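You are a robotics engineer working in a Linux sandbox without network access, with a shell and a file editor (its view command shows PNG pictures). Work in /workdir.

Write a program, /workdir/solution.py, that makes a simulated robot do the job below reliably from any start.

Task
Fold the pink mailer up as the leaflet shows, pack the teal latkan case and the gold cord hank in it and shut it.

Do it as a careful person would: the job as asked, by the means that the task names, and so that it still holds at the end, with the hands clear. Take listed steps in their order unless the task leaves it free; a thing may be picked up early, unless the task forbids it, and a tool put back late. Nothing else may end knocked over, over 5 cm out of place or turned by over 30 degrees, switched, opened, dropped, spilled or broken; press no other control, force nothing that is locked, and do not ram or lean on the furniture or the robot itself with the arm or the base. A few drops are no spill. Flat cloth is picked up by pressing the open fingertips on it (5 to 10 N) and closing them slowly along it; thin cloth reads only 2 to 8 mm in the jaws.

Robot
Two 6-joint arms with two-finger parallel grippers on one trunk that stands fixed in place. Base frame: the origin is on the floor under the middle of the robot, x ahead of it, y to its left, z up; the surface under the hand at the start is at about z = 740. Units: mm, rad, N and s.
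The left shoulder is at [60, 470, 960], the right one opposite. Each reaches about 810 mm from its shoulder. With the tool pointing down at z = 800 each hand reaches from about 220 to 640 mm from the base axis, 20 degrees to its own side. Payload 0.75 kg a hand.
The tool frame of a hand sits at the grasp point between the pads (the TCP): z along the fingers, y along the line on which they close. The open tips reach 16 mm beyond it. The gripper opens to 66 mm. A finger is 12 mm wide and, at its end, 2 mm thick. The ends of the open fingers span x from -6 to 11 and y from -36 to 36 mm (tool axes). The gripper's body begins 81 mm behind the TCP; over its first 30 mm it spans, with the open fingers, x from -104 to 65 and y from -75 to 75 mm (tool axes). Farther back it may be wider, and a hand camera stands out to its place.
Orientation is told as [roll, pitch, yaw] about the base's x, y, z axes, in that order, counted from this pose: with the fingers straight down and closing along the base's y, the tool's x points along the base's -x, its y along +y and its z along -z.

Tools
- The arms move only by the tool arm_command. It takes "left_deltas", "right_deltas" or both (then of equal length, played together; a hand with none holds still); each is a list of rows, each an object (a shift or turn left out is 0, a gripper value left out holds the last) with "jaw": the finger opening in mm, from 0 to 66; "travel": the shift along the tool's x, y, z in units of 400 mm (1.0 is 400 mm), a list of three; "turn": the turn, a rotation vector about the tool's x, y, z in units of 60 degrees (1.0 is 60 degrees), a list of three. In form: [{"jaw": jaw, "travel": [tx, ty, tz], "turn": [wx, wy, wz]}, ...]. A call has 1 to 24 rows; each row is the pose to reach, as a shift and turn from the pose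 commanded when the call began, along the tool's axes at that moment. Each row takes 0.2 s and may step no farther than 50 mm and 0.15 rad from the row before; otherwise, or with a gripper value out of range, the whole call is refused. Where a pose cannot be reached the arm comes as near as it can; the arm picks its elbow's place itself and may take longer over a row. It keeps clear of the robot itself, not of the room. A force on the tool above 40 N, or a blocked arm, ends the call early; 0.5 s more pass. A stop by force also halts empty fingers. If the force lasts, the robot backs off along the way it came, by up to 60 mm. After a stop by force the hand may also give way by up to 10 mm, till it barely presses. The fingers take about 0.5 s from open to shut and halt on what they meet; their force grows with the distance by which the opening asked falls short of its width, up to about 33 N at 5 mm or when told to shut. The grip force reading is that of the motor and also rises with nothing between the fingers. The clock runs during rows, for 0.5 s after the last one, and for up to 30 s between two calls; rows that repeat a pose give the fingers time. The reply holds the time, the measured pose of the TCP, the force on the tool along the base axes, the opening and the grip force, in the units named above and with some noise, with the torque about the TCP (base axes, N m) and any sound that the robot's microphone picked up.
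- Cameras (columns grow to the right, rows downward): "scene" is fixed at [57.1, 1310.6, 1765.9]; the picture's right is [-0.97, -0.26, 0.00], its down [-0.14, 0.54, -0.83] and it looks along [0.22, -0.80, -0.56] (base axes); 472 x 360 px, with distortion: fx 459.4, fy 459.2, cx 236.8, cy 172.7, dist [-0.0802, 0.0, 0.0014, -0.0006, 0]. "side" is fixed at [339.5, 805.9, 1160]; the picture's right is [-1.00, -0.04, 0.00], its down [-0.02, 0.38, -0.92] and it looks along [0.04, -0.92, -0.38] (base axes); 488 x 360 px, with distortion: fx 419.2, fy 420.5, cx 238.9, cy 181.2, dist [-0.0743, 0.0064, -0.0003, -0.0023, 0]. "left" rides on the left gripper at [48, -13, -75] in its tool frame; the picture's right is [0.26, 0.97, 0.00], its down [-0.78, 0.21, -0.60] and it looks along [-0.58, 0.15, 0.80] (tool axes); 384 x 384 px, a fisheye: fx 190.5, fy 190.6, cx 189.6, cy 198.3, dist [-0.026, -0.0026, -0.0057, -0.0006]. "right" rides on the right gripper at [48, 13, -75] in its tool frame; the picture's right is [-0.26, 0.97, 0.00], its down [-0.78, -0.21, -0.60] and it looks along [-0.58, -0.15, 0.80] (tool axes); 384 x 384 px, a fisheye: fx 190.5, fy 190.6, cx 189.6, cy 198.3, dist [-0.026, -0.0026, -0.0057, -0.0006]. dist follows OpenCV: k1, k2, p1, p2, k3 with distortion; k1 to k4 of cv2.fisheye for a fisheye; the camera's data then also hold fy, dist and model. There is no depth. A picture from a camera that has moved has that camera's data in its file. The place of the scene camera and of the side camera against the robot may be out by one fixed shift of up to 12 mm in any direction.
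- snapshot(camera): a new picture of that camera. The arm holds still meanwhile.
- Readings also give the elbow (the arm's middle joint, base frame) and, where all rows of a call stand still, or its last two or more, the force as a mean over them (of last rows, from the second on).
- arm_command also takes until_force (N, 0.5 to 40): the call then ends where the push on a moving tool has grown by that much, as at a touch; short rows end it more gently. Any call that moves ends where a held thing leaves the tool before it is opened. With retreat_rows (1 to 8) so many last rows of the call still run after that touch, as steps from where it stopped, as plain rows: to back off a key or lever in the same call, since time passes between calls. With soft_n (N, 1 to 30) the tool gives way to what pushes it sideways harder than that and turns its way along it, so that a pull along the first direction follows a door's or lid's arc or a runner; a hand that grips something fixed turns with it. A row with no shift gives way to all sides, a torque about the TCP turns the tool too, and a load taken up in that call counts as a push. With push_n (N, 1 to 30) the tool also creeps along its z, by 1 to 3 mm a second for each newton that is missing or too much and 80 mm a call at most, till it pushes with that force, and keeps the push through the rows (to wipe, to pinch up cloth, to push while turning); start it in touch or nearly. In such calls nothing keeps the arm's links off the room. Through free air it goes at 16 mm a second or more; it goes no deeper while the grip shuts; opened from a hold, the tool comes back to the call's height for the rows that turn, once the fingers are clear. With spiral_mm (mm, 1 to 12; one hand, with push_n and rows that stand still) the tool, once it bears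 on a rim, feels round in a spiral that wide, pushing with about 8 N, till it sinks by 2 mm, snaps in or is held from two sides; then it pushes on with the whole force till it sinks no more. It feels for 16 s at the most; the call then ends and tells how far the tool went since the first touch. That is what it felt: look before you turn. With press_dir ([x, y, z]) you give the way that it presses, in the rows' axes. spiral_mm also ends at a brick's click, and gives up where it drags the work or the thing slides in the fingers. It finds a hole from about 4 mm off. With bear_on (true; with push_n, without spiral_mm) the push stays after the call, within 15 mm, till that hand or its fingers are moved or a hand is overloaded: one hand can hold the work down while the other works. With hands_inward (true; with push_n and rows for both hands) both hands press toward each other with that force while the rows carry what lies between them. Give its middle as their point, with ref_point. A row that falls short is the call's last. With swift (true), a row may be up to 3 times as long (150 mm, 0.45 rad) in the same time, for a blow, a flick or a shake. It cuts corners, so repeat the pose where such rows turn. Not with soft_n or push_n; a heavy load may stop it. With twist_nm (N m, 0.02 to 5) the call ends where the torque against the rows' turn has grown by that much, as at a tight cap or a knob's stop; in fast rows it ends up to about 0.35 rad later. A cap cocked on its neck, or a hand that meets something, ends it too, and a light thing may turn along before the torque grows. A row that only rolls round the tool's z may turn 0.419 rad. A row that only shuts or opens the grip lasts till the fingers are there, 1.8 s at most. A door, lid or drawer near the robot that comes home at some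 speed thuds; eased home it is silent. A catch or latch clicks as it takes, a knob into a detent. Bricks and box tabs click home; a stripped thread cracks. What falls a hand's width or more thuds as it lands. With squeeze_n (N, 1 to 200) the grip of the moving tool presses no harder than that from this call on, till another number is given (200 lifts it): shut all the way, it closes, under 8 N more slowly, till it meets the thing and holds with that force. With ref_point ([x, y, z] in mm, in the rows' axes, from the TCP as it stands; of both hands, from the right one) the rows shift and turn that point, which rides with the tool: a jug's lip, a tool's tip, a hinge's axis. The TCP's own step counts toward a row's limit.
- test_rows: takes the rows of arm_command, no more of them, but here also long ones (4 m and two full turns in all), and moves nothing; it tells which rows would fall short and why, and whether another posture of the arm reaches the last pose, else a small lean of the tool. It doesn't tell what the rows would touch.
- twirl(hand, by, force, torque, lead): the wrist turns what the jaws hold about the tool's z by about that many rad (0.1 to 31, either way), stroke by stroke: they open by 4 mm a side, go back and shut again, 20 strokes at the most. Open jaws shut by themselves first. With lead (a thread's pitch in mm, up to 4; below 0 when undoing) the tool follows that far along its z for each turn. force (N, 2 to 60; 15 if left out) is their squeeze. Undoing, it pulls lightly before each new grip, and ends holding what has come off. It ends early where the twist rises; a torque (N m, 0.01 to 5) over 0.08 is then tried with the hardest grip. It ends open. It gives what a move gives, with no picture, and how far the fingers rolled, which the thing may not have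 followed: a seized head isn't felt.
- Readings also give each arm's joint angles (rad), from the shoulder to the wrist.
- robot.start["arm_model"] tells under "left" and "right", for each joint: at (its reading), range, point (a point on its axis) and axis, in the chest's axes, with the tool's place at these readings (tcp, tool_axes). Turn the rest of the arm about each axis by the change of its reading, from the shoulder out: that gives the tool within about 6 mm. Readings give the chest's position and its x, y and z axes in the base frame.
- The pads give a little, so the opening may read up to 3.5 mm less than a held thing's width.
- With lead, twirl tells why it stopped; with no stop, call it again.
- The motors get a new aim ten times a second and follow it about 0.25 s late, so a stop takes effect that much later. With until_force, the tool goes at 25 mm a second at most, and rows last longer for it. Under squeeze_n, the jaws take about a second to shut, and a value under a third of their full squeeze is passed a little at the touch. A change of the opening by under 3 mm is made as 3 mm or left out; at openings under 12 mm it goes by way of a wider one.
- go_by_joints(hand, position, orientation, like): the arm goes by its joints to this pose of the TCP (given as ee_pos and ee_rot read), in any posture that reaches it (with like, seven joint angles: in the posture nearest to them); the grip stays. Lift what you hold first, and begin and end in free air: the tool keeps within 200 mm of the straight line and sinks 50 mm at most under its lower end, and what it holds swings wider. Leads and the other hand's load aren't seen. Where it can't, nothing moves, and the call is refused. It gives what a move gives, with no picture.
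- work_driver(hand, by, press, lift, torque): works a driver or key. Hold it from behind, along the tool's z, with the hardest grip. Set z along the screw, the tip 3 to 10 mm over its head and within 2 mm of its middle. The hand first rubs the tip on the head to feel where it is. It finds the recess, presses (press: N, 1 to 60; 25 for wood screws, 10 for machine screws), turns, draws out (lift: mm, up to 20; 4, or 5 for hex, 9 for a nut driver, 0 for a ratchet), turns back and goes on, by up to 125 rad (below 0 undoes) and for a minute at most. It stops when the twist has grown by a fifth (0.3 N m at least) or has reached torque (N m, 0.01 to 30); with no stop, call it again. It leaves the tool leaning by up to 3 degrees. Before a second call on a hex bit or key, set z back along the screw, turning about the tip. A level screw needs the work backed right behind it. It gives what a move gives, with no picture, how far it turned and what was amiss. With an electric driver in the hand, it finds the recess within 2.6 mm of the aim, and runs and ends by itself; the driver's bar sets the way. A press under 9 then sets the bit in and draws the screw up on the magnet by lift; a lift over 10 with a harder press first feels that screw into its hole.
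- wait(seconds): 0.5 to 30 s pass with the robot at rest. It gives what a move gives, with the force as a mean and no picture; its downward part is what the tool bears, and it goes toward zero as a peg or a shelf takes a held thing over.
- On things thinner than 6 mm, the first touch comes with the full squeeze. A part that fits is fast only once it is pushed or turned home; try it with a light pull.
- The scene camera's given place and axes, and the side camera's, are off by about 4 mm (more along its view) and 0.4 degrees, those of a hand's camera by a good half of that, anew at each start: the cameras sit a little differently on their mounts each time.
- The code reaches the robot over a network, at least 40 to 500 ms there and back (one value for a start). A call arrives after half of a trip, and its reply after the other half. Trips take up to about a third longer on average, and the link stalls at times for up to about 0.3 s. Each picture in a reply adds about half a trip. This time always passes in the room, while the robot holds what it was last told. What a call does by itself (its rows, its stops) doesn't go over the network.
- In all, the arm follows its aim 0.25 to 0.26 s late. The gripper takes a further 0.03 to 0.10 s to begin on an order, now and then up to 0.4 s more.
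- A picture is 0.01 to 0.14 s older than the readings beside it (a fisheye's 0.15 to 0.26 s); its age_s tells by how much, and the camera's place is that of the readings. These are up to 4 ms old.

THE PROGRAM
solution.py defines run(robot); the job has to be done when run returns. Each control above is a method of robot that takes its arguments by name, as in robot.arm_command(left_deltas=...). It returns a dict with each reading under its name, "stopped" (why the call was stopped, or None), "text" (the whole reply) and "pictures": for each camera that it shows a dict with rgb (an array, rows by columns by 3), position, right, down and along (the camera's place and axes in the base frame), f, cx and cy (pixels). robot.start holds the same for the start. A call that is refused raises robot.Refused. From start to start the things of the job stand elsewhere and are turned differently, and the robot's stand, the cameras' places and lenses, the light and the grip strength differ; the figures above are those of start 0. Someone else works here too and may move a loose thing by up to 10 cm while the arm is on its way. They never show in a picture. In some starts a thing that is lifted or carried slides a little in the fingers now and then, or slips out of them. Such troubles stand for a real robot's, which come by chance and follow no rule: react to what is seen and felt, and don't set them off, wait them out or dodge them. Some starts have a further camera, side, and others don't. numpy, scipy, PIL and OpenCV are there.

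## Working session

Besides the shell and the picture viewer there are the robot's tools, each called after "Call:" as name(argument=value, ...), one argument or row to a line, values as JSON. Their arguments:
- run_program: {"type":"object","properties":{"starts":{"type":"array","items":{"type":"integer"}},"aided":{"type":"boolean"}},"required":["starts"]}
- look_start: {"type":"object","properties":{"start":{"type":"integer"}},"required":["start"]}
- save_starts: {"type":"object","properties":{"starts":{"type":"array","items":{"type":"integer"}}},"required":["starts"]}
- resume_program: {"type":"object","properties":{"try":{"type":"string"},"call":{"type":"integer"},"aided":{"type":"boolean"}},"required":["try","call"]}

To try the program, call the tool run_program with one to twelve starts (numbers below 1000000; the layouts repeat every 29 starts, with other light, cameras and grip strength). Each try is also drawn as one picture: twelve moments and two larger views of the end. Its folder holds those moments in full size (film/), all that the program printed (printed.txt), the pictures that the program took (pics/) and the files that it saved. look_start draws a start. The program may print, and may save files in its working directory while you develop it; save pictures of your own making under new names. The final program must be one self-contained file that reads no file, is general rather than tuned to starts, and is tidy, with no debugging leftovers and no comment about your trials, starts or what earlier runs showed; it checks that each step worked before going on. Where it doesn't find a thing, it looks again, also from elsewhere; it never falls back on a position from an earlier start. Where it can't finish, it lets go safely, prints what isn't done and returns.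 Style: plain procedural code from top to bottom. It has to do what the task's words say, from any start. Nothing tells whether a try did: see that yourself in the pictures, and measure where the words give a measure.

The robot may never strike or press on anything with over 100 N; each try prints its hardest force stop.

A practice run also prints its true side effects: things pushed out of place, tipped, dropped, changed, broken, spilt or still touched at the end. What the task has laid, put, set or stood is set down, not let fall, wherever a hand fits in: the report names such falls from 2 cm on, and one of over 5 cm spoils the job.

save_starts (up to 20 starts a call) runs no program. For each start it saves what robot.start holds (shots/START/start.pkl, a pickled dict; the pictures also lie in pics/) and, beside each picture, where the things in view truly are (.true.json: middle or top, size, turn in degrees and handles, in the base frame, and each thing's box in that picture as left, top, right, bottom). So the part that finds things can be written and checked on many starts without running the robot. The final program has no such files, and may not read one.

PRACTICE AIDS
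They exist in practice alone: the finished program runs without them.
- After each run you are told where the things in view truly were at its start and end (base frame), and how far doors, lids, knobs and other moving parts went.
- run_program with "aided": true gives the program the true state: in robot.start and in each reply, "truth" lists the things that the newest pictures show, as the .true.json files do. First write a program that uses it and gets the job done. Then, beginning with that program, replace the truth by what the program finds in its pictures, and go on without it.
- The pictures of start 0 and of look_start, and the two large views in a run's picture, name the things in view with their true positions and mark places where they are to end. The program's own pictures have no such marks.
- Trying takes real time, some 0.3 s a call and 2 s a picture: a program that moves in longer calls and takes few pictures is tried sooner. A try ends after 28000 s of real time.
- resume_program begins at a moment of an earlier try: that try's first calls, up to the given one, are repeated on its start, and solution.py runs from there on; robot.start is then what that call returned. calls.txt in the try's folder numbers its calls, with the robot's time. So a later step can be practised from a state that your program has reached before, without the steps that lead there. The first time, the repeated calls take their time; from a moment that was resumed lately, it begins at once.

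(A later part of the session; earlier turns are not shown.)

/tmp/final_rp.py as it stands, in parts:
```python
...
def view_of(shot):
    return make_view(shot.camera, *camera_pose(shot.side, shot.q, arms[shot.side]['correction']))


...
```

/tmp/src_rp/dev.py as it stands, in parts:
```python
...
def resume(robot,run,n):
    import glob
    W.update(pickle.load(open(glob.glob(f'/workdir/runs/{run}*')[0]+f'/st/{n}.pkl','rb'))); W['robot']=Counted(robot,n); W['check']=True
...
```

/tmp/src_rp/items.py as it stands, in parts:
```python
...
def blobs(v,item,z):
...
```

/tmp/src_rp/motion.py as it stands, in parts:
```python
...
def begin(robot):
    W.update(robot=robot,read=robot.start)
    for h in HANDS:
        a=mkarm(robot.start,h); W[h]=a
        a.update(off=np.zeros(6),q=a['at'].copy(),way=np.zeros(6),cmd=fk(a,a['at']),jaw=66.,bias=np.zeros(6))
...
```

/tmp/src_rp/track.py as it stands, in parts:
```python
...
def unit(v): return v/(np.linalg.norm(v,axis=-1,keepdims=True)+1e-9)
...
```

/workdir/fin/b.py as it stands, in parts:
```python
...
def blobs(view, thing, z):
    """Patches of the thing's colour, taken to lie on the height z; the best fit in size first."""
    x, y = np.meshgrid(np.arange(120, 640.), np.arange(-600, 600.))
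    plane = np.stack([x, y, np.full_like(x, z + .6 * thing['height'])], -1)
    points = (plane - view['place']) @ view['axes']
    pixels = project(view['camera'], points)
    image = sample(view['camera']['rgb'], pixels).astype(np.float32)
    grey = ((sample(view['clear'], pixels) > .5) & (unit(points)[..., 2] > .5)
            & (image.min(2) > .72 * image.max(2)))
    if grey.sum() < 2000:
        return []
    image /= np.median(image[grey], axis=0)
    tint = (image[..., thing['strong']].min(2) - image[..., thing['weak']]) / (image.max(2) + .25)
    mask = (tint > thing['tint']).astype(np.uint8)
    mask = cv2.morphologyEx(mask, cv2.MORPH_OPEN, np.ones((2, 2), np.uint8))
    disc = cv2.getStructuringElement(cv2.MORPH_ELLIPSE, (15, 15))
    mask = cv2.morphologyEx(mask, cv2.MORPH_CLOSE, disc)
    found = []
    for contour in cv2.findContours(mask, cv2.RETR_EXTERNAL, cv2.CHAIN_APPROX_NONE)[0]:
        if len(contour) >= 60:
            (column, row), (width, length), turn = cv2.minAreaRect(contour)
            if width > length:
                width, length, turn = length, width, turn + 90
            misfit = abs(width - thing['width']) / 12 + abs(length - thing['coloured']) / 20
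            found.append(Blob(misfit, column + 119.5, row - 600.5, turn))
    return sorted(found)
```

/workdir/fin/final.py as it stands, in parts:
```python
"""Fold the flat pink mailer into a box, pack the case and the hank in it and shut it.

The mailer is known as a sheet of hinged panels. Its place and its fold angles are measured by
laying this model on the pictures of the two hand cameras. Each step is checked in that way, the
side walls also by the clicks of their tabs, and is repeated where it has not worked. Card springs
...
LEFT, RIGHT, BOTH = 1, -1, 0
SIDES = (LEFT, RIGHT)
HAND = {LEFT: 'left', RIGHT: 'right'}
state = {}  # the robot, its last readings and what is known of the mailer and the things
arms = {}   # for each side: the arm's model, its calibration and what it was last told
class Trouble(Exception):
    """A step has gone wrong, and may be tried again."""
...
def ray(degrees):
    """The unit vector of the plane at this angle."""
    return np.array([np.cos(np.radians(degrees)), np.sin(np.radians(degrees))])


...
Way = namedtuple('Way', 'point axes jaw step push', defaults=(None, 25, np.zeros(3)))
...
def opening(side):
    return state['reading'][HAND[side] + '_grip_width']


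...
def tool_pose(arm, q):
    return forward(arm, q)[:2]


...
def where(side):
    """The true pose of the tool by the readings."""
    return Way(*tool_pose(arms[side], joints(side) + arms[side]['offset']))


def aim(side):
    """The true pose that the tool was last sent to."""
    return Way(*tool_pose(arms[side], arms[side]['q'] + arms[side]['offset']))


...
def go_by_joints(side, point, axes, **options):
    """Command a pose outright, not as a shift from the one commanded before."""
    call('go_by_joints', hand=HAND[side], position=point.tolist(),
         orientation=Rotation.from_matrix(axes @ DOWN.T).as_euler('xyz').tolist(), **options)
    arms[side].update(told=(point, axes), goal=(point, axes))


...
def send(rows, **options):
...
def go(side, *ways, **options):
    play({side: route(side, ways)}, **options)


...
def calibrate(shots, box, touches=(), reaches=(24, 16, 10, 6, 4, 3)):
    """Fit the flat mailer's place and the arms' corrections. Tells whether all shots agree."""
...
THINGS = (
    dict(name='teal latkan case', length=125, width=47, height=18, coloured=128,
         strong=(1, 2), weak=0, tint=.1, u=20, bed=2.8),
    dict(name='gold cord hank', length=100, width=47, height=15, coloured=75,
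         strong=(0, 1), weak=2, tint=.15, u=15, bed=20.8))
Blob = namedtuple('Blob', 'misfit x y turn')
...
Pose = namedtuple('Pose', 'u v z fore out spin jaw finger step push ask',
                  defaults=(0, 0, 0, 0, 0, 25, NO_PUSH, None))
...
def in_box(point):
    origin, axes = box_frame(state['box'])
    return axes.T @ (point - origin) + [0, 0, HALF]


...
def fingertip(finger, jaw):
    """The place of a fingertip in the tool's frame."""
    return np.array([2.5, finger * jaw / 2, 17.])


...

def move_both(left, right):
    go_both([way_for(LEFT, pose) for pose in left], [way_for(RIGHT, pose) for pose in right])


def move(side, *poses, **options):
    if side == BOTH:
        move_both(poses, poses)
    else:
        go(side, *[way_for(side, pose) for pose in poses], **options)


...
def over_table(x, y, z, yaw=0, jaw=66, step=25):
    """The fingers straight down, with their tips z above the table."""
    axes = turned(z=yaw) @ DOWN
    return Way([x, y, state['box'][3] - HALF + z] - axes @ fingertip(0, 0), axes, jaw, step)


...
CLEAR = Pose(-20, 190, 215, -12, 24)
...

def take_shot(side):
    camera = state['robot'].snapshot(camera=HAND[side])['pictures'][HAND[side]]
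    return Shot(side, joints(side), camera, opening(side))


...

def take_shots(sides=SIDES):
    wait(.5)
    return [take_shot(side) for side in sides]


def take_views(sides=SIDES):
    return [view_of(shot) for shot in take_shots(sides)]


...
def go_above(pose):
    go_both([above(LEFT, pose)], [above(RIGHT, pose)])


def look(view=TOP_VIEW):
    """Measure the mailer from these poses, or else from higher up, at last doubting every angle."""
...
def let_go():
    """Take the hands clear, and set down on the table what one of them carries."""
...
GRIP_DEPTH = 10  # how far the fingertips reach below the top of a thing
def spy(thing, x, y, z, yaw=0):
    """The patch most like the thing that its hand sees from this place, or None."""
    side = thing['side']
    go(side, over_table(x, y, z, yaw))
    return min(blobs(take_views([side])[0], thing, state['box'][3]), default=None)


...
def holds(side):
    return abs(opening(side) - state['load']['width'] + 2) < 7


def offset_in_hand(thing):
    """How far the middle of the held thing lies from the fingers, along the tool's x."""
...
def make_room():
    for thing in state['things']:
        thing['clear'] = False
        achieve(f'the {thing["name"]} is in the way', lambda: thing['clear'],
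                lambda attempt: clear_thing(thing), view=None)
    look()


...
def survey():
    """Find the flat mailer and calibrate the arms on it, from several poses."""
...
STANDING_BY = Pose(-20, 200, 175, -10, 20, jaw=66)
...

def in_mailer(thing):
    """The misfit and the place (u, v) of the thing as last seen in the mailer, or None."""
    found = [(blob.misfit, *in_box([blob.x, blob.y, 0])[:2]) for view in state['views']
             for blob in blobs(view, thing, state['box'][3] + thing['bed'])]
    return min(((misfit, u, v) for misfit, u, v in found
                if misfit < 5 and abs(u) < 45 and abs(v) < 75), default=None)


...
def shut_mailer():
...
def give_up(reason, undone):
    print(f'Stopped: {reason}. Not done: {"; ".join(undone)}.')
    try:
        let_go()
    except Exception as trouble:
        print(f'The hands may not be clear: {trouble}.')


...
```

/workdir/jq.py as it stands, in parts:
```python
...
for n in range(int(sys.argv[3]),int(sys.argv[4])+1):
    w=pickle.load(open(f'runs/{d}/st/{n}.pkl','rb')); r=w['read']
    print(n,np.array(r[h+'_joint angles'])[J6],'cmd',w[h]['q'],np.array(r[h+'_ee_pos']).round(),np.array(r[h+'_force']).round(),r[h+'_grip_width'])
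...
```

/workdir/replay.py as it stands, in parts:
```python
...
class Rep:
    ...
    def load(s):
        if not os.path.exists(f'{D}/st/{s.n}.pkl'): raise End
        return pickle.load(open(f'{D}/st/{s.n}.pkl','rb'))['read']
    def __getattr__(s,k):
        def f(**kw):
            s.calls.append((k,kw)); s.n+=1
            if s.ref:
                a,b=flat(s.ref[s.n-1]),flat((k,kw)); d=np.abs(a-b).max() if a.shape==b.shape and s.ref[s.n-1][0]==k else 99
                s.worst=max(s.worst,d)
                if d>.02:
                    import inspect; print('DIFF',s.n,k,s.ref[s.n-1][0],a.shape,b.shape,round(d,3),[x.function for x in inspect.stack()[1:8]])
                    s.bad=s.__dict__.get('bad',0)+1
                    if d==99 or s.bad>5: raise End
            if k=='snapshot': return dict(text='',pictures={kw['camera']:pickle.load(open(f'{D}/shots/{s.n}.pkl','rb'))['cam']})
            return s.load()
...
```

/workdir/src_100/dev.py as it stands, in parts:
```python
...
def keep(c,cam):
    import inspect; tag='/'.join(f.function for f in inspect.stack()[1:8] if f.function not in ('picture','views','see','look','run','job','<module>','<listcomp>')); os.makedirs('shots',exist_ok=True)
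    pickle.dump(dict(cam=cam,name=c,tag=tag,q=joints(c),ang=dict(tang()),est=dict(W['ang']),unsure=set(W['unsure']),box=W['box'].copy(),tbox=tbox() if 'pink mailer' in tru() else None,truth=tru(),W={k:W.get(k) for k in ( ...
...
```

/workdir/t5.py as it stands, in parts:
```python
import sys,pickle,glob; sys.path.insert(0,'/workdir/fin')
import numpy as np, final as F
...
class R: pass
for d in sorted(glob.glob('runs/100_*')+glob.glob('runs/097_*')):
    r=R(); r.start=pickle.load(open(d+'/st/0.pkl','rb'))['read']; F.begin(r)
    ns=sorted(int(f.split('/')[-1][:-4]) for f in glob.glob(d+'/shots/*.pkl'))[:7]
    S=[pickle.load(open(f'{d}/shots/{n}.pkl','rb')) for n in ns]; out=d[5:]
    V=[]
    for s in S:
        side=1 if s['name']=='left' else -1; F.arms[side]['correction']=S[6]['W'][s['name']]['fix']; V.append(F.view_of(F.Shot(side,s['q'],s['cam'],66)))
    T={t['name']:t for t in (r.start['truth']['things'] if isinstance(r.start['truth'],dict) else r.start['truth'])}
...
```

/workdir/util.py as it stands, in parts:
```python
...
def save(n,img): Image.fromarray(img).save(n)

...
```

```bash
cd /workdir; cat > t6.py <<'E'
import sys,pickle,glob,inspect; sys.path.insert(0,'/workdir/fin')
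import numpy as np, final as F, cv2
np.set_printoptions(precision=2,suppress=True,linewidth=200)
src=inspect.getsource(F.blobs).replace("found.append(Blob(misfit, column + 119.5, row - 600.5, turn))","m=cv2.fillPoly(np.zeros_like(mask),[contour],1)>0; found.append((misfit,column+119.5,row-600.5,np.median(tint[m]),np.percentile(tint[m],80),m.sum()/(width*length+1),np.median(image.max(2)[m]),unit(points)[int(row),int(column),2]))")
exec(src,F.__dict__)
class R: pass
rows=[]
for d in sorted(glob.glob('runs/100_*')+glob.glob('runs/097_*')):
    if d.endswith('097_start16'): continue
    r=R(); r.start=pickle.load(open(d+'/st/0.pkl','rb'))['read']; F.begin(r)
    ns=sorted(int(f.split('/')[-1][:-4]) for f in glob.glob(d+'/shots/*.pkl'))
    S=[pickle.load(open(f'{d}/shots/{n}.pkl','rb')) for n in ns]; T=dict((t['name'],t) for t in (r.start['truth']['things'] if isinstance(r.start['truth'],dict) else r.start['truth']))
    for i,s in enumerate(S):
        kind=0 if i<6 else 1 if 'spy' in s['tag'] else 2 if 'part3' in s['tag'] and 'closing' not in s['tag'] and 'in_hand' not in s['tag'] else -1
        T.update(s['truth'])
        if kind<0: continue
        side=1 if s['name']=='left' else -1; F.arms[side]['correction']=S[max(i,6)]['W'][s['name']]['fix']; v=F.view_of(F.Shot(side,s['q'],s['cam'],66))
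        for k,th in enumerate(F.THINGS):
            c=np.array(T[th['name']]['centre'])
            for b in F.blobs(v,th,c[2]-th['height']/2):
                if b[0]<7: rows.append((k,kind,np.hypot(*(c[:2]-b[1:3]))<70,*b,int(d.split('start')[1]),ns[i]))
A=np.array(rows); np.save('blobs.npy',A)
for k in (0,1):
  for kind in (0,1,2):
    for ok in (1,0):
        B=A[(A[:,0]==k)&(A[:,1]==kind)&(A[:,2]==ok)]
        if len(B): print(k,kind,ok,len(B),'misfit/tint/t80/fill/bright/cos',*[np.percentile(B[:,c],[0,10,90,100]) for c in (3,6,7,8,9,10)])
E
timeout 570 python3 t6.py
```

```text
0 0 1 96 misfit/tint/t80/fill/bright/cos [0.23 0.53 4.88 6.83] [0.11 0.15 0.28 0.33] [0.16 0.23 0.41 0.45] [0.43 0.52 0.93 0.99] [0.23 0.47 0.87 1.24] [0.44 0.49 0.96 0.98]
0 0 0 87 misfit/tint/t80/fill/bright/cos [0.33 1.67 6.74 6.97] [0.09 0.1  0.13 0.2 ] [0.1  0.1  0.14 0.25] [0.21 0.41 0.81 0.96] [0.19 0.32 1.28 1.64] [0.45 0.51 0.86 0.93]
0 1 1 131 misfit/tint/t80/fill/bright/cos [0.   0.07 0.42 5.26] [0.08 0.11 0.17 0.21] [0.2  0.23 0.38 0.43] [0.43 0.76 0.99 1.  ] [0.46 0.81 1.08 1.14] [0.47 0.75 0.89 0.98]
0 1 0 19 misfit/tint/t80/fill/bright/cos [0.52 1.85 6.43 6.97] [0.1  0.1  0.13 0.14] [0.1  0.1  0.15 0.22] [0.25 0.4  0.79 0.8 ] [0.21 0.46 1.23 1.23] [0.47 0.49 0.85 0.94]
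0 2 1 78 misfit/tint/t80/fill/bright/cos [0.06 0.1  6.4  6.95] [0.11 0.12 0.23 0.27] [0.19 0.26 0.34 0.37] [0.21 0.45 0.99 0.99] [0.34 0.4  0.91 1.  ] [0.74 0.8  0.86 0.87]
0 2 0 54 misfit/tint/t80/fill/bright/cos [0.41 1.64 6.81 6.92] [0.09 0.1  0.13 0.21] [0.1  0.1  0.15 0.27] [0.3  0.41 0.81 0.89] [0.21 0.27 1.37 1.5 ] [0.45 0.48 0.94 0.99]
1 0 1 89 misfit/tint/t80/fill/bright/cos [0.06 0.18 2.99 5.05] [0.13 0.21 0.28 0.33] [0.17 0.24 0.32 0.35] [0.3  0.67 0.98 1.  ] [0.44 0.56 1.06 1.17] [0.44 0.5  0.95 0.99]
1 0 0 3 misfit/tint/t80/fill/bright/cos [5.57 5.57 5.64 5.65] [0.23 0.23 0.28 0.29] [0.31 0.31 0.38 0.4 ] [0.62 0.62 0.65 0.65] [0.86 0.88 1.29 1.37] [0.58 0.62 0.92 0.96]
1 1 1 152 misfit/tint/t80/fill/bright/cos [0.16 0.25 0.36 2.41] [0.17 0.23 0.28 0.3 ] [0.18 0.25 0.29 0.31] [0.78 0.97 1.01 1.03] [0.4  0.61 0.93 1.1 ] [0.54 0.78 0.88 0.94]
1 1 0 14 misfit/tint/t80/fill/bright/cos [5.44 5.5  5.63 5.67] [0.24 0.26 0.32 0.34] [0.33 0.34 0.39 0.4 ] [0.59 0.61 0.7  0.77] [0.66 0.83 1.1  1.11] [0.83 0.84 0.92 0.97]
1 2 1 84 misfit/tint/t80/fill/bright/cos [0.   0.17 1.58 2.97] [0.18 0.22 0.29 0.33] [0.21 0.24 0.3  0.34] [0.28 0.83 0.99 1.02] [0.52 0.58 0.81 0.94] [0.44 0.49 0.8  0.81]
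1 2 0 4 misfit/tint/t80/fill/bright/cos [5.63 5.63 5.74 5.77] [0.21 0.21 0.25 0.27] [0.29 0.3  0.36 0.38] [0.77 0.78 0.85 0.85] [0.94 0.95 1.02 1.04] [0.79 0.79 0.83 0.83]
```

```bash
cd /workdir; python3 - <<'E'
import numpy as np
np.set_printoptions(precision=2,suppress=True,linewidth=200)
A=np.load('blobs.npy'); print('kind misfit x y t50 t80 start n')
print(A[(A[:,0]==0)&(A[:,2]==0)&(A[:,7]>.15)][:,[1,3,4,5,6,7,11,12]])
print(np.sort(A[(A[:,0]==0)&(A[:,2]==1)&(A[:,3]<2.2)][:,7])[:12], np.sort(A[(A[:,0]==1)&(A[:,2]==1)&(A[:,3]<2.2)][:,7])[:6])
B=A[(A[:,0]==0)&(A[:,2]==1)&(A[:,1]==1)]; print(np.sort(B[:,3])[-12:], np.sort(B[:,6])[:20])
E
```

```text
kind misfit x y t50 t80 start n
[[   2.      6.13  512.96  558.01    0.13    0.15   10.    408.  ]
 [   0.      6.34  533.7   555.9     0.17    0.23   14.     13.  ]
 [   1.      4.88  542.86  558.74    0.13    0.16   14.    230.  ]
 [   2.      5.69  538.42  552.2     0.15    0.25   14.    407.  ]
 [   2.      6.89  588.5   504.      0.21    0.27   17.    395.  ]
 [   0.      0.96  236.16 -160.16    0.16    0.19   19.     10.  ]
 [   2.      6.73  526.74  451.44    0.16    0.2     3.    561.  ]
 [   2.      6.47  526.38  453.53    0.17    0.22    3.    581.  ]
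 [   0.      6.38  533.58  513.88    0.13    0.16   16.      6.  ]
 [   0.      6.33  534.4   511.7     0.17    0.23   16.     13.  ]
 [   0.      6.71  533.2   552.4     0.2     0.25   24.     13.  ]
 [   2.      6.37  577.03  578.59    0.14    0.17   25.    381.  ]
 [   1.      5.5   393.5    71.      0.14    0.22   27.    388.  ]
 [   0.      6.84  617.08  512.93    0.2     0.25    5.     13.  ]]
[0.2  0.21 0.21 0.22 0.22 0.22 0.22 0.23 0.23 0.23 0.23 0.23] [0.18 0.2  0.21 0.22 0.22 0.22]
[0.56 0.59 0.66 2.47 2.9  3.65 4.05 4.3  4.62 4.63 4.93 5.26] [0.08 0.09 0.09 0.1  0.11 0.11 0.11 0.11 0.11 0.11 0.11 0.11 0.11 0.11 0.12 0.12 0.12 0.12 0.12 0.12]
```

```bash
cd /workdir; cat > sub.py <<'E'
def sub(f,a,b):
    f='/workdir/fin/'+f+'.py'; s=open(f).read(); assert s.count(a)==1,(f,a,s.count(a)); open(f,'w').write(s.replace(a,b))
E
python3 - <<'E'
import pickle,glob,numpy as np
m=[]
for d in glob.glob('runs/100_start[012]')+glob.glob('runs/100_start2[135]'):
    for f in glob.glob(d+'/st/*.pkl'):
        w=pickle.load(open(f,'rb')); m.append(max(np.linalg.norm(w['read'][h+'_ee_pos']-w[h]['cmd'][0]) for h in ('left','right')))
print(np.sort(m)[-8:].round())
E
grep -h -B3 "in hand" runs/100_start*/log.txt | grep gripped | sed -E 's/.* e\[([^]]*)\].*/\1/' | awk '{print $3}' | sort -n | tr '\n' ' '
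python3 - <<'E'
from sub import sub
sub('a','''def play(paths, **options):
''','''def why_halted(reply):
    """Why the hands have not got to the end of their rows, or None."""
    if reply['stopped']:
        return reply['stopped'].split(' (the readings')[0]
    if 'out of reach' in reply['text']:
        return 'a row has fallen short'
    for side in SIDES:
        if np.linalg.norm(reply[HAND[side] + '_ee_pos'] - arms[side]['told'][0]) > 60:
            return f'the {HAND[side]} hand is not where it was sent'
    return None


def play(paths, **options):
''')
sub('a','''        reply = send({side: rows[side][:size] for side in SIDES}, **options)
        stop = reply['stopped']
''','''        stop = why_halted(send({side: rows[side][:size] for side in SIDES}, **options))
''')
sub('a',"raise Trouble(stop.split(' (the readings')[0])","raise Trouble(stop)")
sub('a',"from collections import namedtuple\n","from collections import namedtuple\nfrom contextlib import suppress\n")
sub('c','''    play({side: [Way(*tool_pose(arm, q)) for q in np.linspace(start, end, count)]})
''','''    play({side: [Way(*tool_pose(arm, q)) for q in np.linspace(start, end, count)]})
    with suppress(state['robot'].Refused):  # after a stop the commanded pose is known only roughly
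        go_by_joints(side, *arm['told'], like=list(state['reading'][HAND[side] + '_joint angles']))
''')
sub('b','''        if len(contour) >= 60:
            (column, row), (width, length), turn = cv2.minAreaRect(contour)
            if width > length:
                width, length, turn = length, width, turn + 90
            misfit = abs(width - thing['width']) / 12 + abs(length - thing['coloured']) / 20
            found.append(Blob(misfit, column + 119.5, row - 600.5, turn))
''','''        if len(contour) < 60:
            continue
        inside = cv2.fillPoly(np.zeros_like(mask), [contour], 1) > 0
        if np.percentile(tint[inside], 80) < VIVID:
            continue
        (column, row), (width, length), turn = cv2.minAreaRect(contour)
        if width > length:
            width, length, turn = length, width, turn + 90
        misfit = abs(width - thing['width']) / 12 + abs(length - thing['coloured']) / 20
        found.append(Blob(misfit, column + 119.5, row - 600.5, turn))
''')
sub('b',"Blob = namedtuple","VIVID = .165  # a tint that the things reach and coloured light on grey does not\nBlob = namedtuple")
sub('c','''GRIP_DEPTH = 10  # how far the fingertips reach below the top of a thing
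''','''GRIP_DEPTH = 10  # how far the fingertips reach below the top of a thing
LOOKOUTS = [(x, side * y) for x, y in ((390, 320), (400, 240), (470, 400), (300, 400), (300, 240))
            for side in SIDES]
''')
sub('c','''    side = thing['side']
    for x, y in (thing.get('at', (390, side * 320)), (400, side * 240), (470, side * 400),
                 (300, side * 400), (300, side * 240)):
        for again in range(3):
''','''    """Look closely, with the nearer hand, where the thing was last seen, and then all round."""
    glimpses = sorted(blob for view in state['views']
                      for blob in blobs(view, thing, state['box'][3]))
    likely = [thing['at']] if 'at' in thing else [(blob.x, blob.y) for blob in glimpses[:2]]
    for x, y in likely + LOOKOUTS:
        for again in range(3):
            side = thing['side'] = LEFT if y > 0 else RIGHT
''')
sub('c','''            if blob.misfit < 1 and np.hypot(blob.x - x, blob.y - y) < 70:
''','''            if shows(blob, x, y, misfit=1, within=70):
''')
sub('c','''def find_thing(thing):
''','''def shows(blob, x, y, misfit, within):
    return blob is not None and blob.misfit < misfit and np.hypot(blob.x - x, blob.y - y) < within


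def find_thing(thing):
''')
sub('c','''def grab(thing):
''','''def close_on(thing, x, y, yaw):
    """Come down astride the thing, if it still lies there, and grip it. Tells whether it is held."""
    side, z = thing['side'], thing['height'] - GRIP_DEPTH
    go(side, over_table(x, y, 70, yaw))
    if not shows(spy(thing, x, y, thing['height'] + 12, yaw), x, y, misfit=2.5, within=10):
        return False
    go(side, over_table(x, y, z + 15, yaw), over_table(x, y, z, yaw, step=5))
    if where(side).point[2] - aim(side).point[2] > 6:
        return False
    go(side, *[over_table(x, y, z, yaw, jaw=0)] * 6, squeeze_n=12)
    if holds(side) and abs(offset_in_hand(thing)) < 12:
        return True
    go(side, *[over_table(x, y, z, yaw)] * 3, squeeze_n=200)
    return False


def grab(thing):
''')
sub('c',"    z, state['load'] = thing['height'] - GRIP_DEPTH, thing\n","    state['load'] = thing\n")
sub('c','''        if not blob or blob.misfit > 1.3 or np.hypot(blob.x - x, blob.y - y) > 15:
''','''        if not shows(blob, x, y, misfit=1.3, within=15):
''')
sub('c','''        go(side, over_table(x, y, 70, yaw), over_table(x, y, z + 15, yaw),
           over_table(x, y, z, yaw, step=5))
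        go(side, *[over_table(x, y, z, yaw, jaw=0)] * 6, squeeze_n=12)
        if holds(side) and abs(offset_in_hand(thing)) < 12:
            state['carrying'] = side
            return x, y, yaw
        go(side, *[over_table(x, y, z, yaw)] * 3, over_table(x, y, 110, yaw), squeeze_n=200)
''','''        if close_on(thing, x, y, yaw):
            state['carrying'] = side
            return x, y, yaw
        go(side, over_table(x, y, 110, yaw))
''')
sub('c','''    side, (along, across) = thing['side'], np.abs(ray(thing['turn']))
''','''    along, across = np.abs(ray(thing['turn']))
''')
sub('c','''        height = thing['height'] - GRIP_DEPTH + 9
''','''        side, height = thing['side'], thing['height'] - GRIP_DEPTH + 9
''')
sub('c','''            if calibrate(shots, state['box']):
                return
''','''            if calibrate(shots, state['box']):
                state['views'] = [view_of(shot) for shot in shots]
                return
''')
sub('d','''    side = thing['side']
    move(-side, STANDING_BY)
    x, y, yaw = grab(thing)
''','''    x, y, yaw = grab(thing)
    side = thing['side']
    move(-side, STANDING_BY)
''')
sub('d',"""                 things=[dict(thing, side=side) for thing, side in zip(THINGS, SIDES)],
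                 carrying=None, load=None)
""","""                 views=[], things=[dict(thing) for thing in THINGS], carrying=None, load=None)
""")
sub('d',"""        shut_mailer()
    except""","""        shut_mailer()
        go_above(CLEAR)
    except""")
E
cat fin/[abcd].py > fin/final.py; awk 'length>100{print FILENAME": "FNR": "$0}' fin/[abcd].py
```

```text
[150. 166. 184. 187. 212. 218. 218. 225.]
-4.9 -4.4 -4.3 -4.2 -3.9 -3.5 -3.5 -3.4 -3.4 -3.3 -3.1 -2.8 -2.8 -2.7 -2.6 -2.6 -2.5 -2.3 -2.2 -2.2 -2.1 -2.1 -2.1 -2. -2. -1.9 -1.9 -1.8 -1.4 -1.4 -1.1 -1. -0.9 -0. 0.5 fin/c.py: 266:     """Come down astride the thing, if it still lies there, and grip it. Tells whether it is held."""
```

```bash
cd /workdir; python3 - <<'E'
import pickle,glob,numpy as np
from sub import sub
m=[]
for d in glob.glob('runs/100_start[015]')+glob.glob('runs/100_start2[1356]'):
    for f in glob.glob(d+'/st/*.pkl'):
        if int(f.split('/')[-1][:-4])<3: continue
        w=pickle.load(open(f,'rb')); m.append(max(np.linalg.norm(w['read'][h+'_ee_pos']-w[h]['cmd'][0]) for h in ('left','right')))
print(np.sort(m)[-8:].round())
sub('c','"""Come down astride the thing, if it still lies there, and grip it. Tells whether it is held."""','"""Come down astride the thing, if it still lies there, and grip it. Tells if it is held."""')
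E
cat fin/[abcd].py > fin/final.py
cat > devfin.py <<'E'
# dev wrapper round fin/final.py: logs every call (log.txt) and keeps states (st/) and shots (shots/)
import sys,os,pickle,inspect,traceback,glob; sys.path.insert(0,'/workdir/fin')
import numpy as np, final as F
np.set_printoptions(precision=1,suppress=True,linewidth=200)
SKIP={'call','send','play','go','go_both','move','move_both','wait','take_shot','take_shots','take_views','f','<lambda>','achieve','run','<module>','<listcomp>','main'}
T={}; said={}
def stack(): return '<'.join([x.function for x in inspect.stack(0) if x.filename.endswith('final.py') and x.function not in SKIP][:3])
def short(n): return ''.join(w[0].upper() if w in('left','right') else w[:4] for w in n.replace('pink mailer ','').split() if w!='wall')
class Log:
    def __init__(s,r,n=0): s.r=r; s.n=n; s.start=r.start; s.Refused=r.Refused
    def __getattr__(s,k):
        def f(**kw):
            save(s.n); r=getattr(s.r,k)(**kw); s.n+=1; t=r.get('truth') or []
            for x in (t['things'] if isinstance(t,dict) else t): T[x['name']]=x
            if k=='snapshot':
                pickle.dump(dict(cam=r['pictures'][kw['camera']],name=kw['camera'],tag=stack(),truth=dict(T)),open(f'shots/{s.n}.pkl','wb')); return r
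            o=f'#{s.n} {stack()}'
            if k!='wait':
                for sd in F.SIDES:
                    h=F.HAND[sd]; a=F.arms[sd]; rows=kw.get(h+'_deltas')
                    if rows and not any(np.abs(x['travel']).max()>1e-6 for x in rows) and abs(r[h+'_grip_width']-F.opening(sd))<1: continue
                    p,R=F.tool_pose(a,np.array(r[h+'_joint angles'])[F.JOINTS]+a['offset']); o+=f' {h[0]}{F.in_box(p+R@F.fingertip(0,0)).round().astype(int)} e{(p-F.aim(sd).point).round().astype(int)} F{np.round(r[h+"_force"]).astype(int)} j{r[h+"_grip_width"]}'
            for n,x in T.items():
                if 'now' in x and abs(x['now']-said.get(n,0))>=2: said[n]=x['now']; o+=f' {short(n)}={x["now"]:.0f}'
            o+=' '+' '.join(l[:110] for l in r['text'].split('\n') if l.startswith('heard') or 'out of reach' in l)+(r['stopped'] or '')[:80]; print(o); return r
        return f
def save(n): pickle.dump(({k:v for k,v in F.state.items() if k not in('robot','views')},F.arms),open(f'st/{n}.pkl','wb'))
def hook(name,after):
    g=getattr(F,name)
    def f(*a,**k): r=g(*a,**k); after(r,*a); return r
    setattr(F,name,f)
def tracked(r,views,box,angles,unsure,*_): print(f'  track fit {r[2]:.2f}',r[0][:3]*[1,1,57.3],' '.join(f'{short(n)}~{r[1][n]:.0f}' for n in unsure))
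hook('track',tracked); hook('spy',lambda r,*a:print('  spy',r and np.array(r))); hook('offset_in_hand',lambda r,*a:print('  offset',r)); hook('in_mailer',lambda r,*a:print('  in mailer',r and np.array(r)))
hook('give_up',lambda r,e,*a:print(''.join(traceback.format_exception(e))))
def main(robot,job=None,resume=None):
    for d in('st','shots'): os.makedirs(d,exist_ok=True)
    sys.stdout=open('log.txt','w',buffering=1); r=Log(robot,resume[1] if resume else 0)
    try:
        if resume:
            s,a=pickle.load(open(f'/workdir/runs/{resume[0]}/st/{resume[1]}.pkl','rb')); F.state.update(s,robot=r,views=[]); F.arms.update(a)
        (job or F.run)(r)
    except Exception: print(traceback.format_exc())
    sys.stdout=sys.__stdout__; print(*[l[:200] for l in open('log.txt') if l.startswith(('So far','Stopped','The ','Trace'))],r.n)
E
cat > solution.py <<'E'
import sys; sys.path.insert(0,'/workdir')
from devfin import *
def job(r):
    F.begin(r); F.survey(); F.make_room()
    F.move(F.BOTH,F.Pose(0,110,40,-15,5,30,66)); F.arms[1]['told']=(F.arms[1]['told'][0]+[10,10,-15],F.arms[1]['told'][1])
    F.let_go(); F.look(); F.move(F.BOTH,F.Pose(0,110,40,-15,5,30,66))
    th=F.state['things'][1]; x,y,yaw=F.grab(th); F.go(-1,F.over_table(x,y,40,yaw,0,10)); F.give_up('test',['all'])
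def run(robot): main(robot,job)
E
```

```text
[ 45.  45.  46.  46.  46.  46.  47. 109.]
```

Call:
run_program(
  starts=[20,16],
  aided=true,
)

```text
start 20: the program ran to its end; ended at 115 s after 81 calls; force stops 0; side effects: none; picture: runs/101_start20/film.png
truly, at the start (base frame, mm): pink mailer middle [306.0, 85.0, 741.0], turned -76.0 degrees; teal latkan case middle [422.0, 377.0, 749.0], turned -52.0 degrees; pink mailer inside top [310.0, 86.0, 743.0], turned -76.0 degrees; gold cord hank middle [324.0, -224.0, 748.0], turned 1.0 degrees; pink mailer right inner wall middle [353.0, -103.0, 741.0], turned to 0.0 degrees (shut 90.0, open 0.0); pink mailer right wall top middle [345.0, -70.0, 741.0], turned to 0.0 degrees (shut 90.0, open 0.0); pink mailer right outer wall middle [337.0, -36.0, 741.0], turned to -0.0 degrees (shut 90.0, open 0.0); pink mailer right front ear middle [250.0, -48.0, 741.0], turned to -0.0 degrees (shut 90.0, open 0.0); pink mailer right back ear middle [418.0, -5.0, 741.0], turned to 0.0 degrees (shut 90.0, open 0.0); pink mailer right lid wing middle [501.0, 25.0, 741.0], turned to 0.0 degrees (shut 90.0, open 0.0); pink mailer front wall middle [221.0, 64.0, 741.0], turned to 0.0 degrees (shut 90.0, open 0.0); pink mailer left back ear middle [362.0, 218.0, 741.0], turned to 0.0 degrees (shut 90.0, open 0.0); pink mailer back wall middle [392.0, 106.0, 741.0], turned to -0.0 degrees (shut 90.0, open 0.0); pink mailer left outer wall middle [276.0, 206.0, 741.0], turned to -0.0 degrees (shut 90.0, open 0.0); pink mailer left wall top middle [267.0, 240.0, 741.0], turned to 0.0 degrees (shut 90.0, open 0.0); pink mailer left inner wall middle [259.0, 273.0, 741.0], turned to 0.0 degrees (shut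 90.0, open 0.0)
truly, at the end (base frame, mm): pink mailer middle [306.0, 85.0, 741.0], turned -76.0 degrees; teal latkan case middle [422.0, 377.0, 749.0], turned -52.0 degrees; pink mailer inside top [310.0, 86.0, 743.0], turned -76.0 degrees; gold cord hank middle [385.0, -332.0, 748.0], turned -90.0 degrees; pink mailer left wall top middle [267.0, 240.0, 741.0], turned to 0.0 degrees (shut 90.0, open 0.0); pink mailer left inner wall middle [259.0, 273.0, 741.0], turned to 0.0 degrees (shut 90.0, open 0.0); pink mailer left outer wall middle [276.0, 206.0, 741.0], turned to -0.0 degrees (shut 90.0, open 0.0); pink mailer left front ear middle [194.0, 176.0, 741.0], turned to -0.0 degrees (shut 90.0, open 0.0); pink kurti middle [574.0, -473.0, 772.0], its own corners (two of the hem, then the upper outer ends) [[570.0, -394.0, 741.0], [578.0, -466.0, 741.0], [476.0, -522.0, 741.0], [651.0, -418.0, 741.0]], the middle of its top edge [551.0, -557.0, 745.0], 20% lying open; pink mailer left back ear middle [362.0, 218.0, 741.0], turned to 0.0 degrees (shut 90.0, open 0.0); pink mailer right inner wall middle [353.0, -103.0, 741.0], turned to 0.0 degrees (shut 90.0, open 0.0); pink mailer right wall top middle [345.0, -70.0, 741.0], turned to 0.0 degrees (shut 90.0, open 0.0); pink mailer front wall middle [221.0, 64.0, 741.0], turned to 0.0 degrees (shut 90.0, open 0.0); pink mailer left lid wing middle [450.0, 230.0, 741.0], turned to 0.0 degrees (shut 90.0, open 0.0); pink mailer back wall middle [392.0, 106.0, 741.0], turned to -0.0 degrees (shut 90.0, open 0.0); pink mailer right outer wall middle [337.0, -36.0, 741.0], turned to -0.0 degrees (shut 90.0, open 0.0)
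truly, parts that move: pink mailer right inner wall turns from 90 (shut) to 0 (open) degrees: 0 at the start, 0 to 0 on the way, 0 at the end; pink mailer right wall top turns from 90 (shut) to 0 (open) degrees: 0 at the start, 0 to 0 on the way, 0 at the end; pink mailer right outer wall turns from 90 (shut) to 0 (open) degrees: -0 at the start, -0 to -0 on the way, -0 at the end; pink mailer right front ear turns from 90 (shut) to 0 (open) degrees: -0 at the start, -0 to -0 on the way, -0 at the end; pink mailer right back ear turns from 90 (shut) to 0 (open) degrees: 0 at the start, 0 to 0 on the way, 0 at the end; pink mailer right lid wing turns from 90 (shut) to 0 (open) degrees: 0 at the start, 0 to 0 on the way, 0 at the end; pink mailer front wall turns from 90 (shut) to 0 (open) degrees: 0 at the start, 0 to 0 on the way, 0 at the end; pink mailer left back ear turns from 90 (shut) to 0 (open) degrees: 0 at the start, 0 to 0 on the way, 0 at the end
Stopped: test. Not done: all.
 Traceback (most recent call last):
 81

start 16: the program ran to its end; ended at 114 s after 81 calls; force stops 0; side effects: none; picture: runs/101_start16/film.png
truly, at the start (base frame, mm): pink mailer middle [287.0, -75.0, 741.0], turned -99.0 degrees; teal latkan case middle [354.0, 254.0, 749.0], turned -2.0 degrees; pink mailer inside top [291.0, -76.0, 743.0], turned -99.0 degrees; gold cord hank middle [412.0, -373.0, 748.0], turned -107.0 degrees; pink mailer left wall top middle [311.0, 83.0, 741.0], turned to 0.0 degrees (shut 90.0, open 0.0); pink mailer left outer wall middle [306.0, 48.0, 741.0], turned to -0.0 degrees (shut 90.0, open 0.0); pink mailer left inner wall middle [316.0, 117.0, 741.0], turned to 0.0 degrees (shut 90.0, open 0.0); pink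 mailer left back ear middle [390.0, 25.0, 741.0], turned to 0.0 degrees (shut 90.0, open 0.0); pink mailer right lid wing middle [444.0, -206.0, 741.0], turned to 0.0 degrees (shut 90.0, open 0.0); pink mailer left front ear middle [219.0, 51.0, 741.0], turned to -0.0 degrees (shut 90.0, open 0.0); pink mailer right back ear middle [356.0, -202.0, 741.0], turned to 0.0 degrees (shut 90.0, open 0.0); pink mailer left lid wing middle [476.0, 3.0, 741.0], turned to 0.0 degrees (shut 90.0, open 0.0); pink mailer back wall middle [374.0, -89.0, 741.0], turned to -0.0 degrees (shut 90.0, open 0.0); pink mailer right inner wall middle [258.0, -267.0, 741.0], turned to 0.0 degrees (shut 90.0, open 0.0); pink mailer right wall top middle [263.0, -233.0, 741.0], turned to 0.0 degrees (shut 90.0, open 0.0); pink mailer front wall middle [201.0, -62.0, 741.0], turned to 0.0 degrees (shut 90.0, open 0.0)
truly, at the end (base frame, mm): pink mailer middle [287.0, -75.0, 741.0], turned -99.0 degrees; teal latkan case middle [364.0, 318.0, 749.0], turned 90.0 degrees; pink mailer inside top [291.0, -76.0, 743.0], turned -99.0 degrees; gold cord hank middle [379.0, -335.0, 748.0], turned -91.0 degrees; pink mailer right back ear middle [356.0, -202.0, 741.0], turned to 0.0 degrees (shut 90.0, open 0.0); pink mailer right inner wall middle [258.0, -267.0, 741.0], turned to 0.0 degrees (shut 90.0, open 0.0); pink mailer right lid wing middle [444.0, -206.0, 741.0], turned to 0.0 degrees (shut 90.0, open 0.0); pink mailer right wall top middle [263.0, -233.0, 741.0], turned to 0.0 degrees (shut 90.0, open 0.0); pink mailer right outer wall middle [269.0, -199.0, 741.0], turned to -0.0 degrees (shut 90.0, open 0.0); pink mailer left inner wall middle [316.0, 117.0, 741.0], turned to 0.0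 degrees (shut 90.0, open 0.0); pink mailer left wall top middle [311.0, 83.0, 741.0], turned to 0.0 degrees (shut 90.0, open 0.0); pink mailer left outer wall middle [306.0, 48.0, 741.0], turned to -0.0 degrees (shut 90.0, open 0.0); pink mailer left front ear middle [219.0, 51.0, 741.0], turned to -0.0 degrees (shut 90.0, open 0.0); pink mailer left back ear middle [390.0, 25.0, 741.0], turned to 0.0 degrees (shut 90.0, open 0.0); pink mailer lid middle [460.0, -101.0, 741.0], turned to -0.0 degrees (shut 90.0, open 0.0); pink mailer back wall middle [374.0, -89.0, 741.0], turned to -0.0 degrees (shut 90.0, open 0.0)
truly, parts that move: pink mailer left wall top turns from 90 (shut) to 0 (open) degrees: 0 at the start, 0 to 0 on the way, 0 at the end; pink mailer left outer wall turns from 90 (shut) to 0 (open) degrees: -0 at the start, -0 to -0 on the way, -0 at the end; pink mailer left inner wall turns from 90 (shut) to 0 (open) degrees: 0 at the start, 0 to 0 on the way, 0 at the end; pink mailer left back ear turns from 90 (shut) to 0 (open) degrees: 0 at the start, 0 to 0 on the way, 0 at the end; pink mailer right lid wing turns from 90 (shut) to 0 (open) degrees: 0 at the start, 0 to 0 on the way, 0 at the end; pink mailer left front ear turns from 90 (shut) to 0 (open) degrees: -0 at the start, -0 to -0 on the way, -0 at the end; pink mailer right back ear turns from 90 (shut) to 0 (open) degrees: 0 at the start, 0 to 0 on the way, 0 at the end; pink mailer left lid wing turns from 90 (shut) to 0 (open) degrees: 0 at the start, 0 to 0 on the way, 0 at the end
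Stopped: test. Not done: all.
 Traceback (most recent call last):
 81
```

```bash
cd /workdir; sed -n '8,200p' runs/101_start20/log.txt | grep -v -E "^#[0-9]+ [a-z_<]* *$" | cut -c1-150 | head -75; python3 - <<'E'
import pickle,glob,numpy as np
for d in glob.glob('runs/100_start*'):
    for f in glob.glob(d+'/st/*.pkl'):
        if int(f.split('/')[-1][:-4])<3: continue
        w=pickle.load(open(f,'rb')); g=max(np.linalg.norm(w['read'][h+'_ee_pos']-w[h]['cmd'][0]) for h in ('left','right'))
        if g>50 and not w['read']['stopped']: print(f,round(g))
E
```

```text
#15 spy<find_thing<clear_thing l[214 231 171] e[2 0 1] F[-5  1 -2] j66.0 
  spy [  0.1 424.  375.7 127.5]
#18 spy<find_thing<clear_thing r[ -19 -316  165] e[-1 -1 -5] F[ 2  2 -1] j66.0 
  spy [   0.3  321.5 -225.5  180. ]
#21 spy<find_thing<grab r[ -19 -316  166] e[-1 -2 -4] F[ 2  2 -2] j66.0 
  spy [   0.3  321.6 -225.2    1.3]
#24 spy<grab<clear_thing r[ -53 -285  108] e[-1  0 -2] F[1 1 2] j66.0 
  spy [   0.3  321.  -225.   180. ]
#27 close_on<grab<clear_thing r[ -59 -305   69] e[-2 -1 -1] F[0 1 2] j66.0 
#28 spy<close_on<grab r[ -59 -304   27] e[-2 -1  0] F[1 1 2] j66.0 
  spy [   0.3  321.5 -224.   180. ]
#31 close_on<grab<clear_thing r[ -60 -305    4] e[-2 -2 -1] F[0 1 1] j66.0 
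#32 close_on<grab<clear_thing r[ -59 -307    3] e[-2 -3 -2] F[ 0 -1  7] j45.3 
  offset -3.5
#35 clear_thing<make_room r[ -63 -309   10] e[-4 -6 -4] F[-1  0 -3] j45.3 
#36 set_down<clear_thing<make_room r[ -62 -401   15] e[-1  1 10] F[-1  0  0] j45.3 
#37 set_down<clear_thing<make_room r[ -57 -400    5] e[4 2 0] F[-2 -1  1] j45.3 
#38 set_down<clear_thing<make_room r[ -61 -400  110] e[0 0 0] F[ 0  0 -2] j66.0 
#39 spy<find_thing<clear_thing r[ -23 -409  170] e[-1  1  0] F[-3 -2  0] j66.0 
  spy [   0.3  347.8 -318.6   89. ]
#42 go_above<look<make_room l[  9 123 174] e[ 1  2 -1] F[ 4 -3  0] j66.0 r[ -19 -165  177] e[-1  2  2] F[-2 -3  1] j66.0 
  track fit 1.03 [304.8  83.9  13.8] 
#46  l[  0 108  45] e[ 0 -2  5] F[-2  3  0] j66.0 r[   0 -109   41] e[0 1 1] F[-1 -4  1] j66.0 
#47 retreat<let_go l[-29 106 213] e[-11 -12  13] F[ 1 -1 -3] j66.0 r[ -17 -113  197] e[-2  2 -3] F[ 0  0 -2] j66.0 
#48 unwind<retreat<let_go l[-20 160 231] e[-10 -10  16] F[ 2 -3  1] j66.0 
#49 go_by_joints<unwind<retreat l[ -9 168 222] e[-1  1  7] F[ 1 -1  2] j66.0 r[ -17 -112  199] e[-2  3 -1] F[ 1  1 -2] j66.0 
#50 unwind<retreat<let_go r[ -43 -211  214] e[ 1  0 -1] F[3 4 0] j66.0 
#51 go_by_joints<unwind<retreat l[ -9 169 221] e[-1  1  5] F[ 0 -1  1] j66.0 r[ -43 -211  213] e[ 0 -1 -2] F[2 2 0] j66.0 
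#53 go_above<look l[  8 122 176] e[0 1 1] F[-2  2  1] j66.0 r[ -19 -169  178] e[ 0 -1  3] F[-3 -3 -1] j66.0 
  track fit 1.03 [304.6  84.6  13.8] 
#57  l[  0 107  42] e[ 0 -3  2] F[-1  4  1] j66.0 r[  -2 -107   38] e[-3  2 -2] F[-1 -5  1] j66.0 
#58 spy<find_thing<grab r[ -13 -410  170] e[1 1 0] F[ 0 -1 -3] j66.0 
  spy [   0.4  348.5 -319.    90. ]
#61 spy<grab r[ -34 -408  111] e[ 0 -1  1] F[ 2 -1  1] j66.0 
  spy [   0.3  348.5 -318.5   90. ]
#64 close_on<grab r[ -54 -402   71] e[-1  0  1] F[1 1 1] j66.0 
#65 spy<close_on<grab r[ -55 -401   28] e[-2  1  1] F[1 0 2] j66.0 
  spy [   0.3  349.  -317.8   88.5]
#68 close_on<grab r[ -56 -401    5] e[-3  0  0] F[0 1 1] j66.0 
#69 close_on<grab r[ -56 -401    3] e[-3  1 -2] F[-2 -1  5] j45.3 
  offset -2.140289306640625
#72  r[ -53 -400   40] e[0 2 0] F[-1  0 -3] j45.3 
Stopped: test. Not done: all.
#73 retreat<let_go<give_up l[-19 114 199] e[-3 -2  0] F[ 0  1 -3] j66.0 r[ -53 -402  200] e[0 0 1] F[ 1  0 -2] j45.3 
#74 unwind<retreat<let_go l[ -9 167 218] e[0 0 2] F[ 3 -3  1] j66.0 
#75 go_by_joints<unwind<retreat l[ -9 167 218] e[0 0 2] F[ 2 -1  1] j66.0 r[ -52 -402  202] e[1 1 2] F[ 2  1 -2] j45.3 
#76 unwind<retreat<let_go r[ -41 -210  215] e[1 1 0] F[-3 -3 -1] j45.3 
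#77 go_by_joints<unwind<retreat l[ -9 168 217] e[-1  1  2] F[ 2 -3  0] j66.0 r[ -42 -209  215] e[1 2 0] F[-1 -1  0] j45.3 
#78 set_down<let_go<give_up r[ -25 -422  152] e[  1  -1 147] F[-4 -1  0] j45.3 
#79 set_down<let_go<give_up r[ -29 -424    3] e[-3 -4 -2] F[-2 -2  7] j45.3 
#80 set_down<let_go<give_up r[ -23 -424  111] e[ 3 -3  1] F[ 1  0 -2] j66.0 
Traceback (most recent call last):
  File "/workdir/devfin.py", line 41, in main
    (job or F.run)(r)
    ~~~~~~~~~~~~~~^^^
  File "solution.py", line 7, in job
    th=F.state['things'][1]; x,y,yaw=F.grab(th); F.go(-1,F.over_table(x,y,40,yaw,0,10)); F.give_up('test',['all'])
                                                                                         ~~~~~~~~~^^^^^^^^^^^^^^^^
  File "/workdir/devfin.py", line 30, in f
    def f(*a,**k): r=g(*a,**k); after(r,*a); return r
                                ~~~~~^^^^^^
  File "/workdir/devfin.py", line 34, in <lambda>
    hook('give_up',lambda r,e,*a:print(''.join(traceback.format_exception(e))))
                                               ~~~~~~~~~~~~~~~~~~~~~~~~~~^^^
TypeError: Exception expected for value, str found

runs/100_start20/st/36.pkl 109
runs/100_start20/st/33.pkl 138
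runs/100_start20/st/38.pkl 109
runs/100_start20/st/32.pkl 112
runs/100_start20/st/34.pkl 137
runs/100_start20/st/35.pkl 137
runs/100_start20/st/37.pkl 109
```

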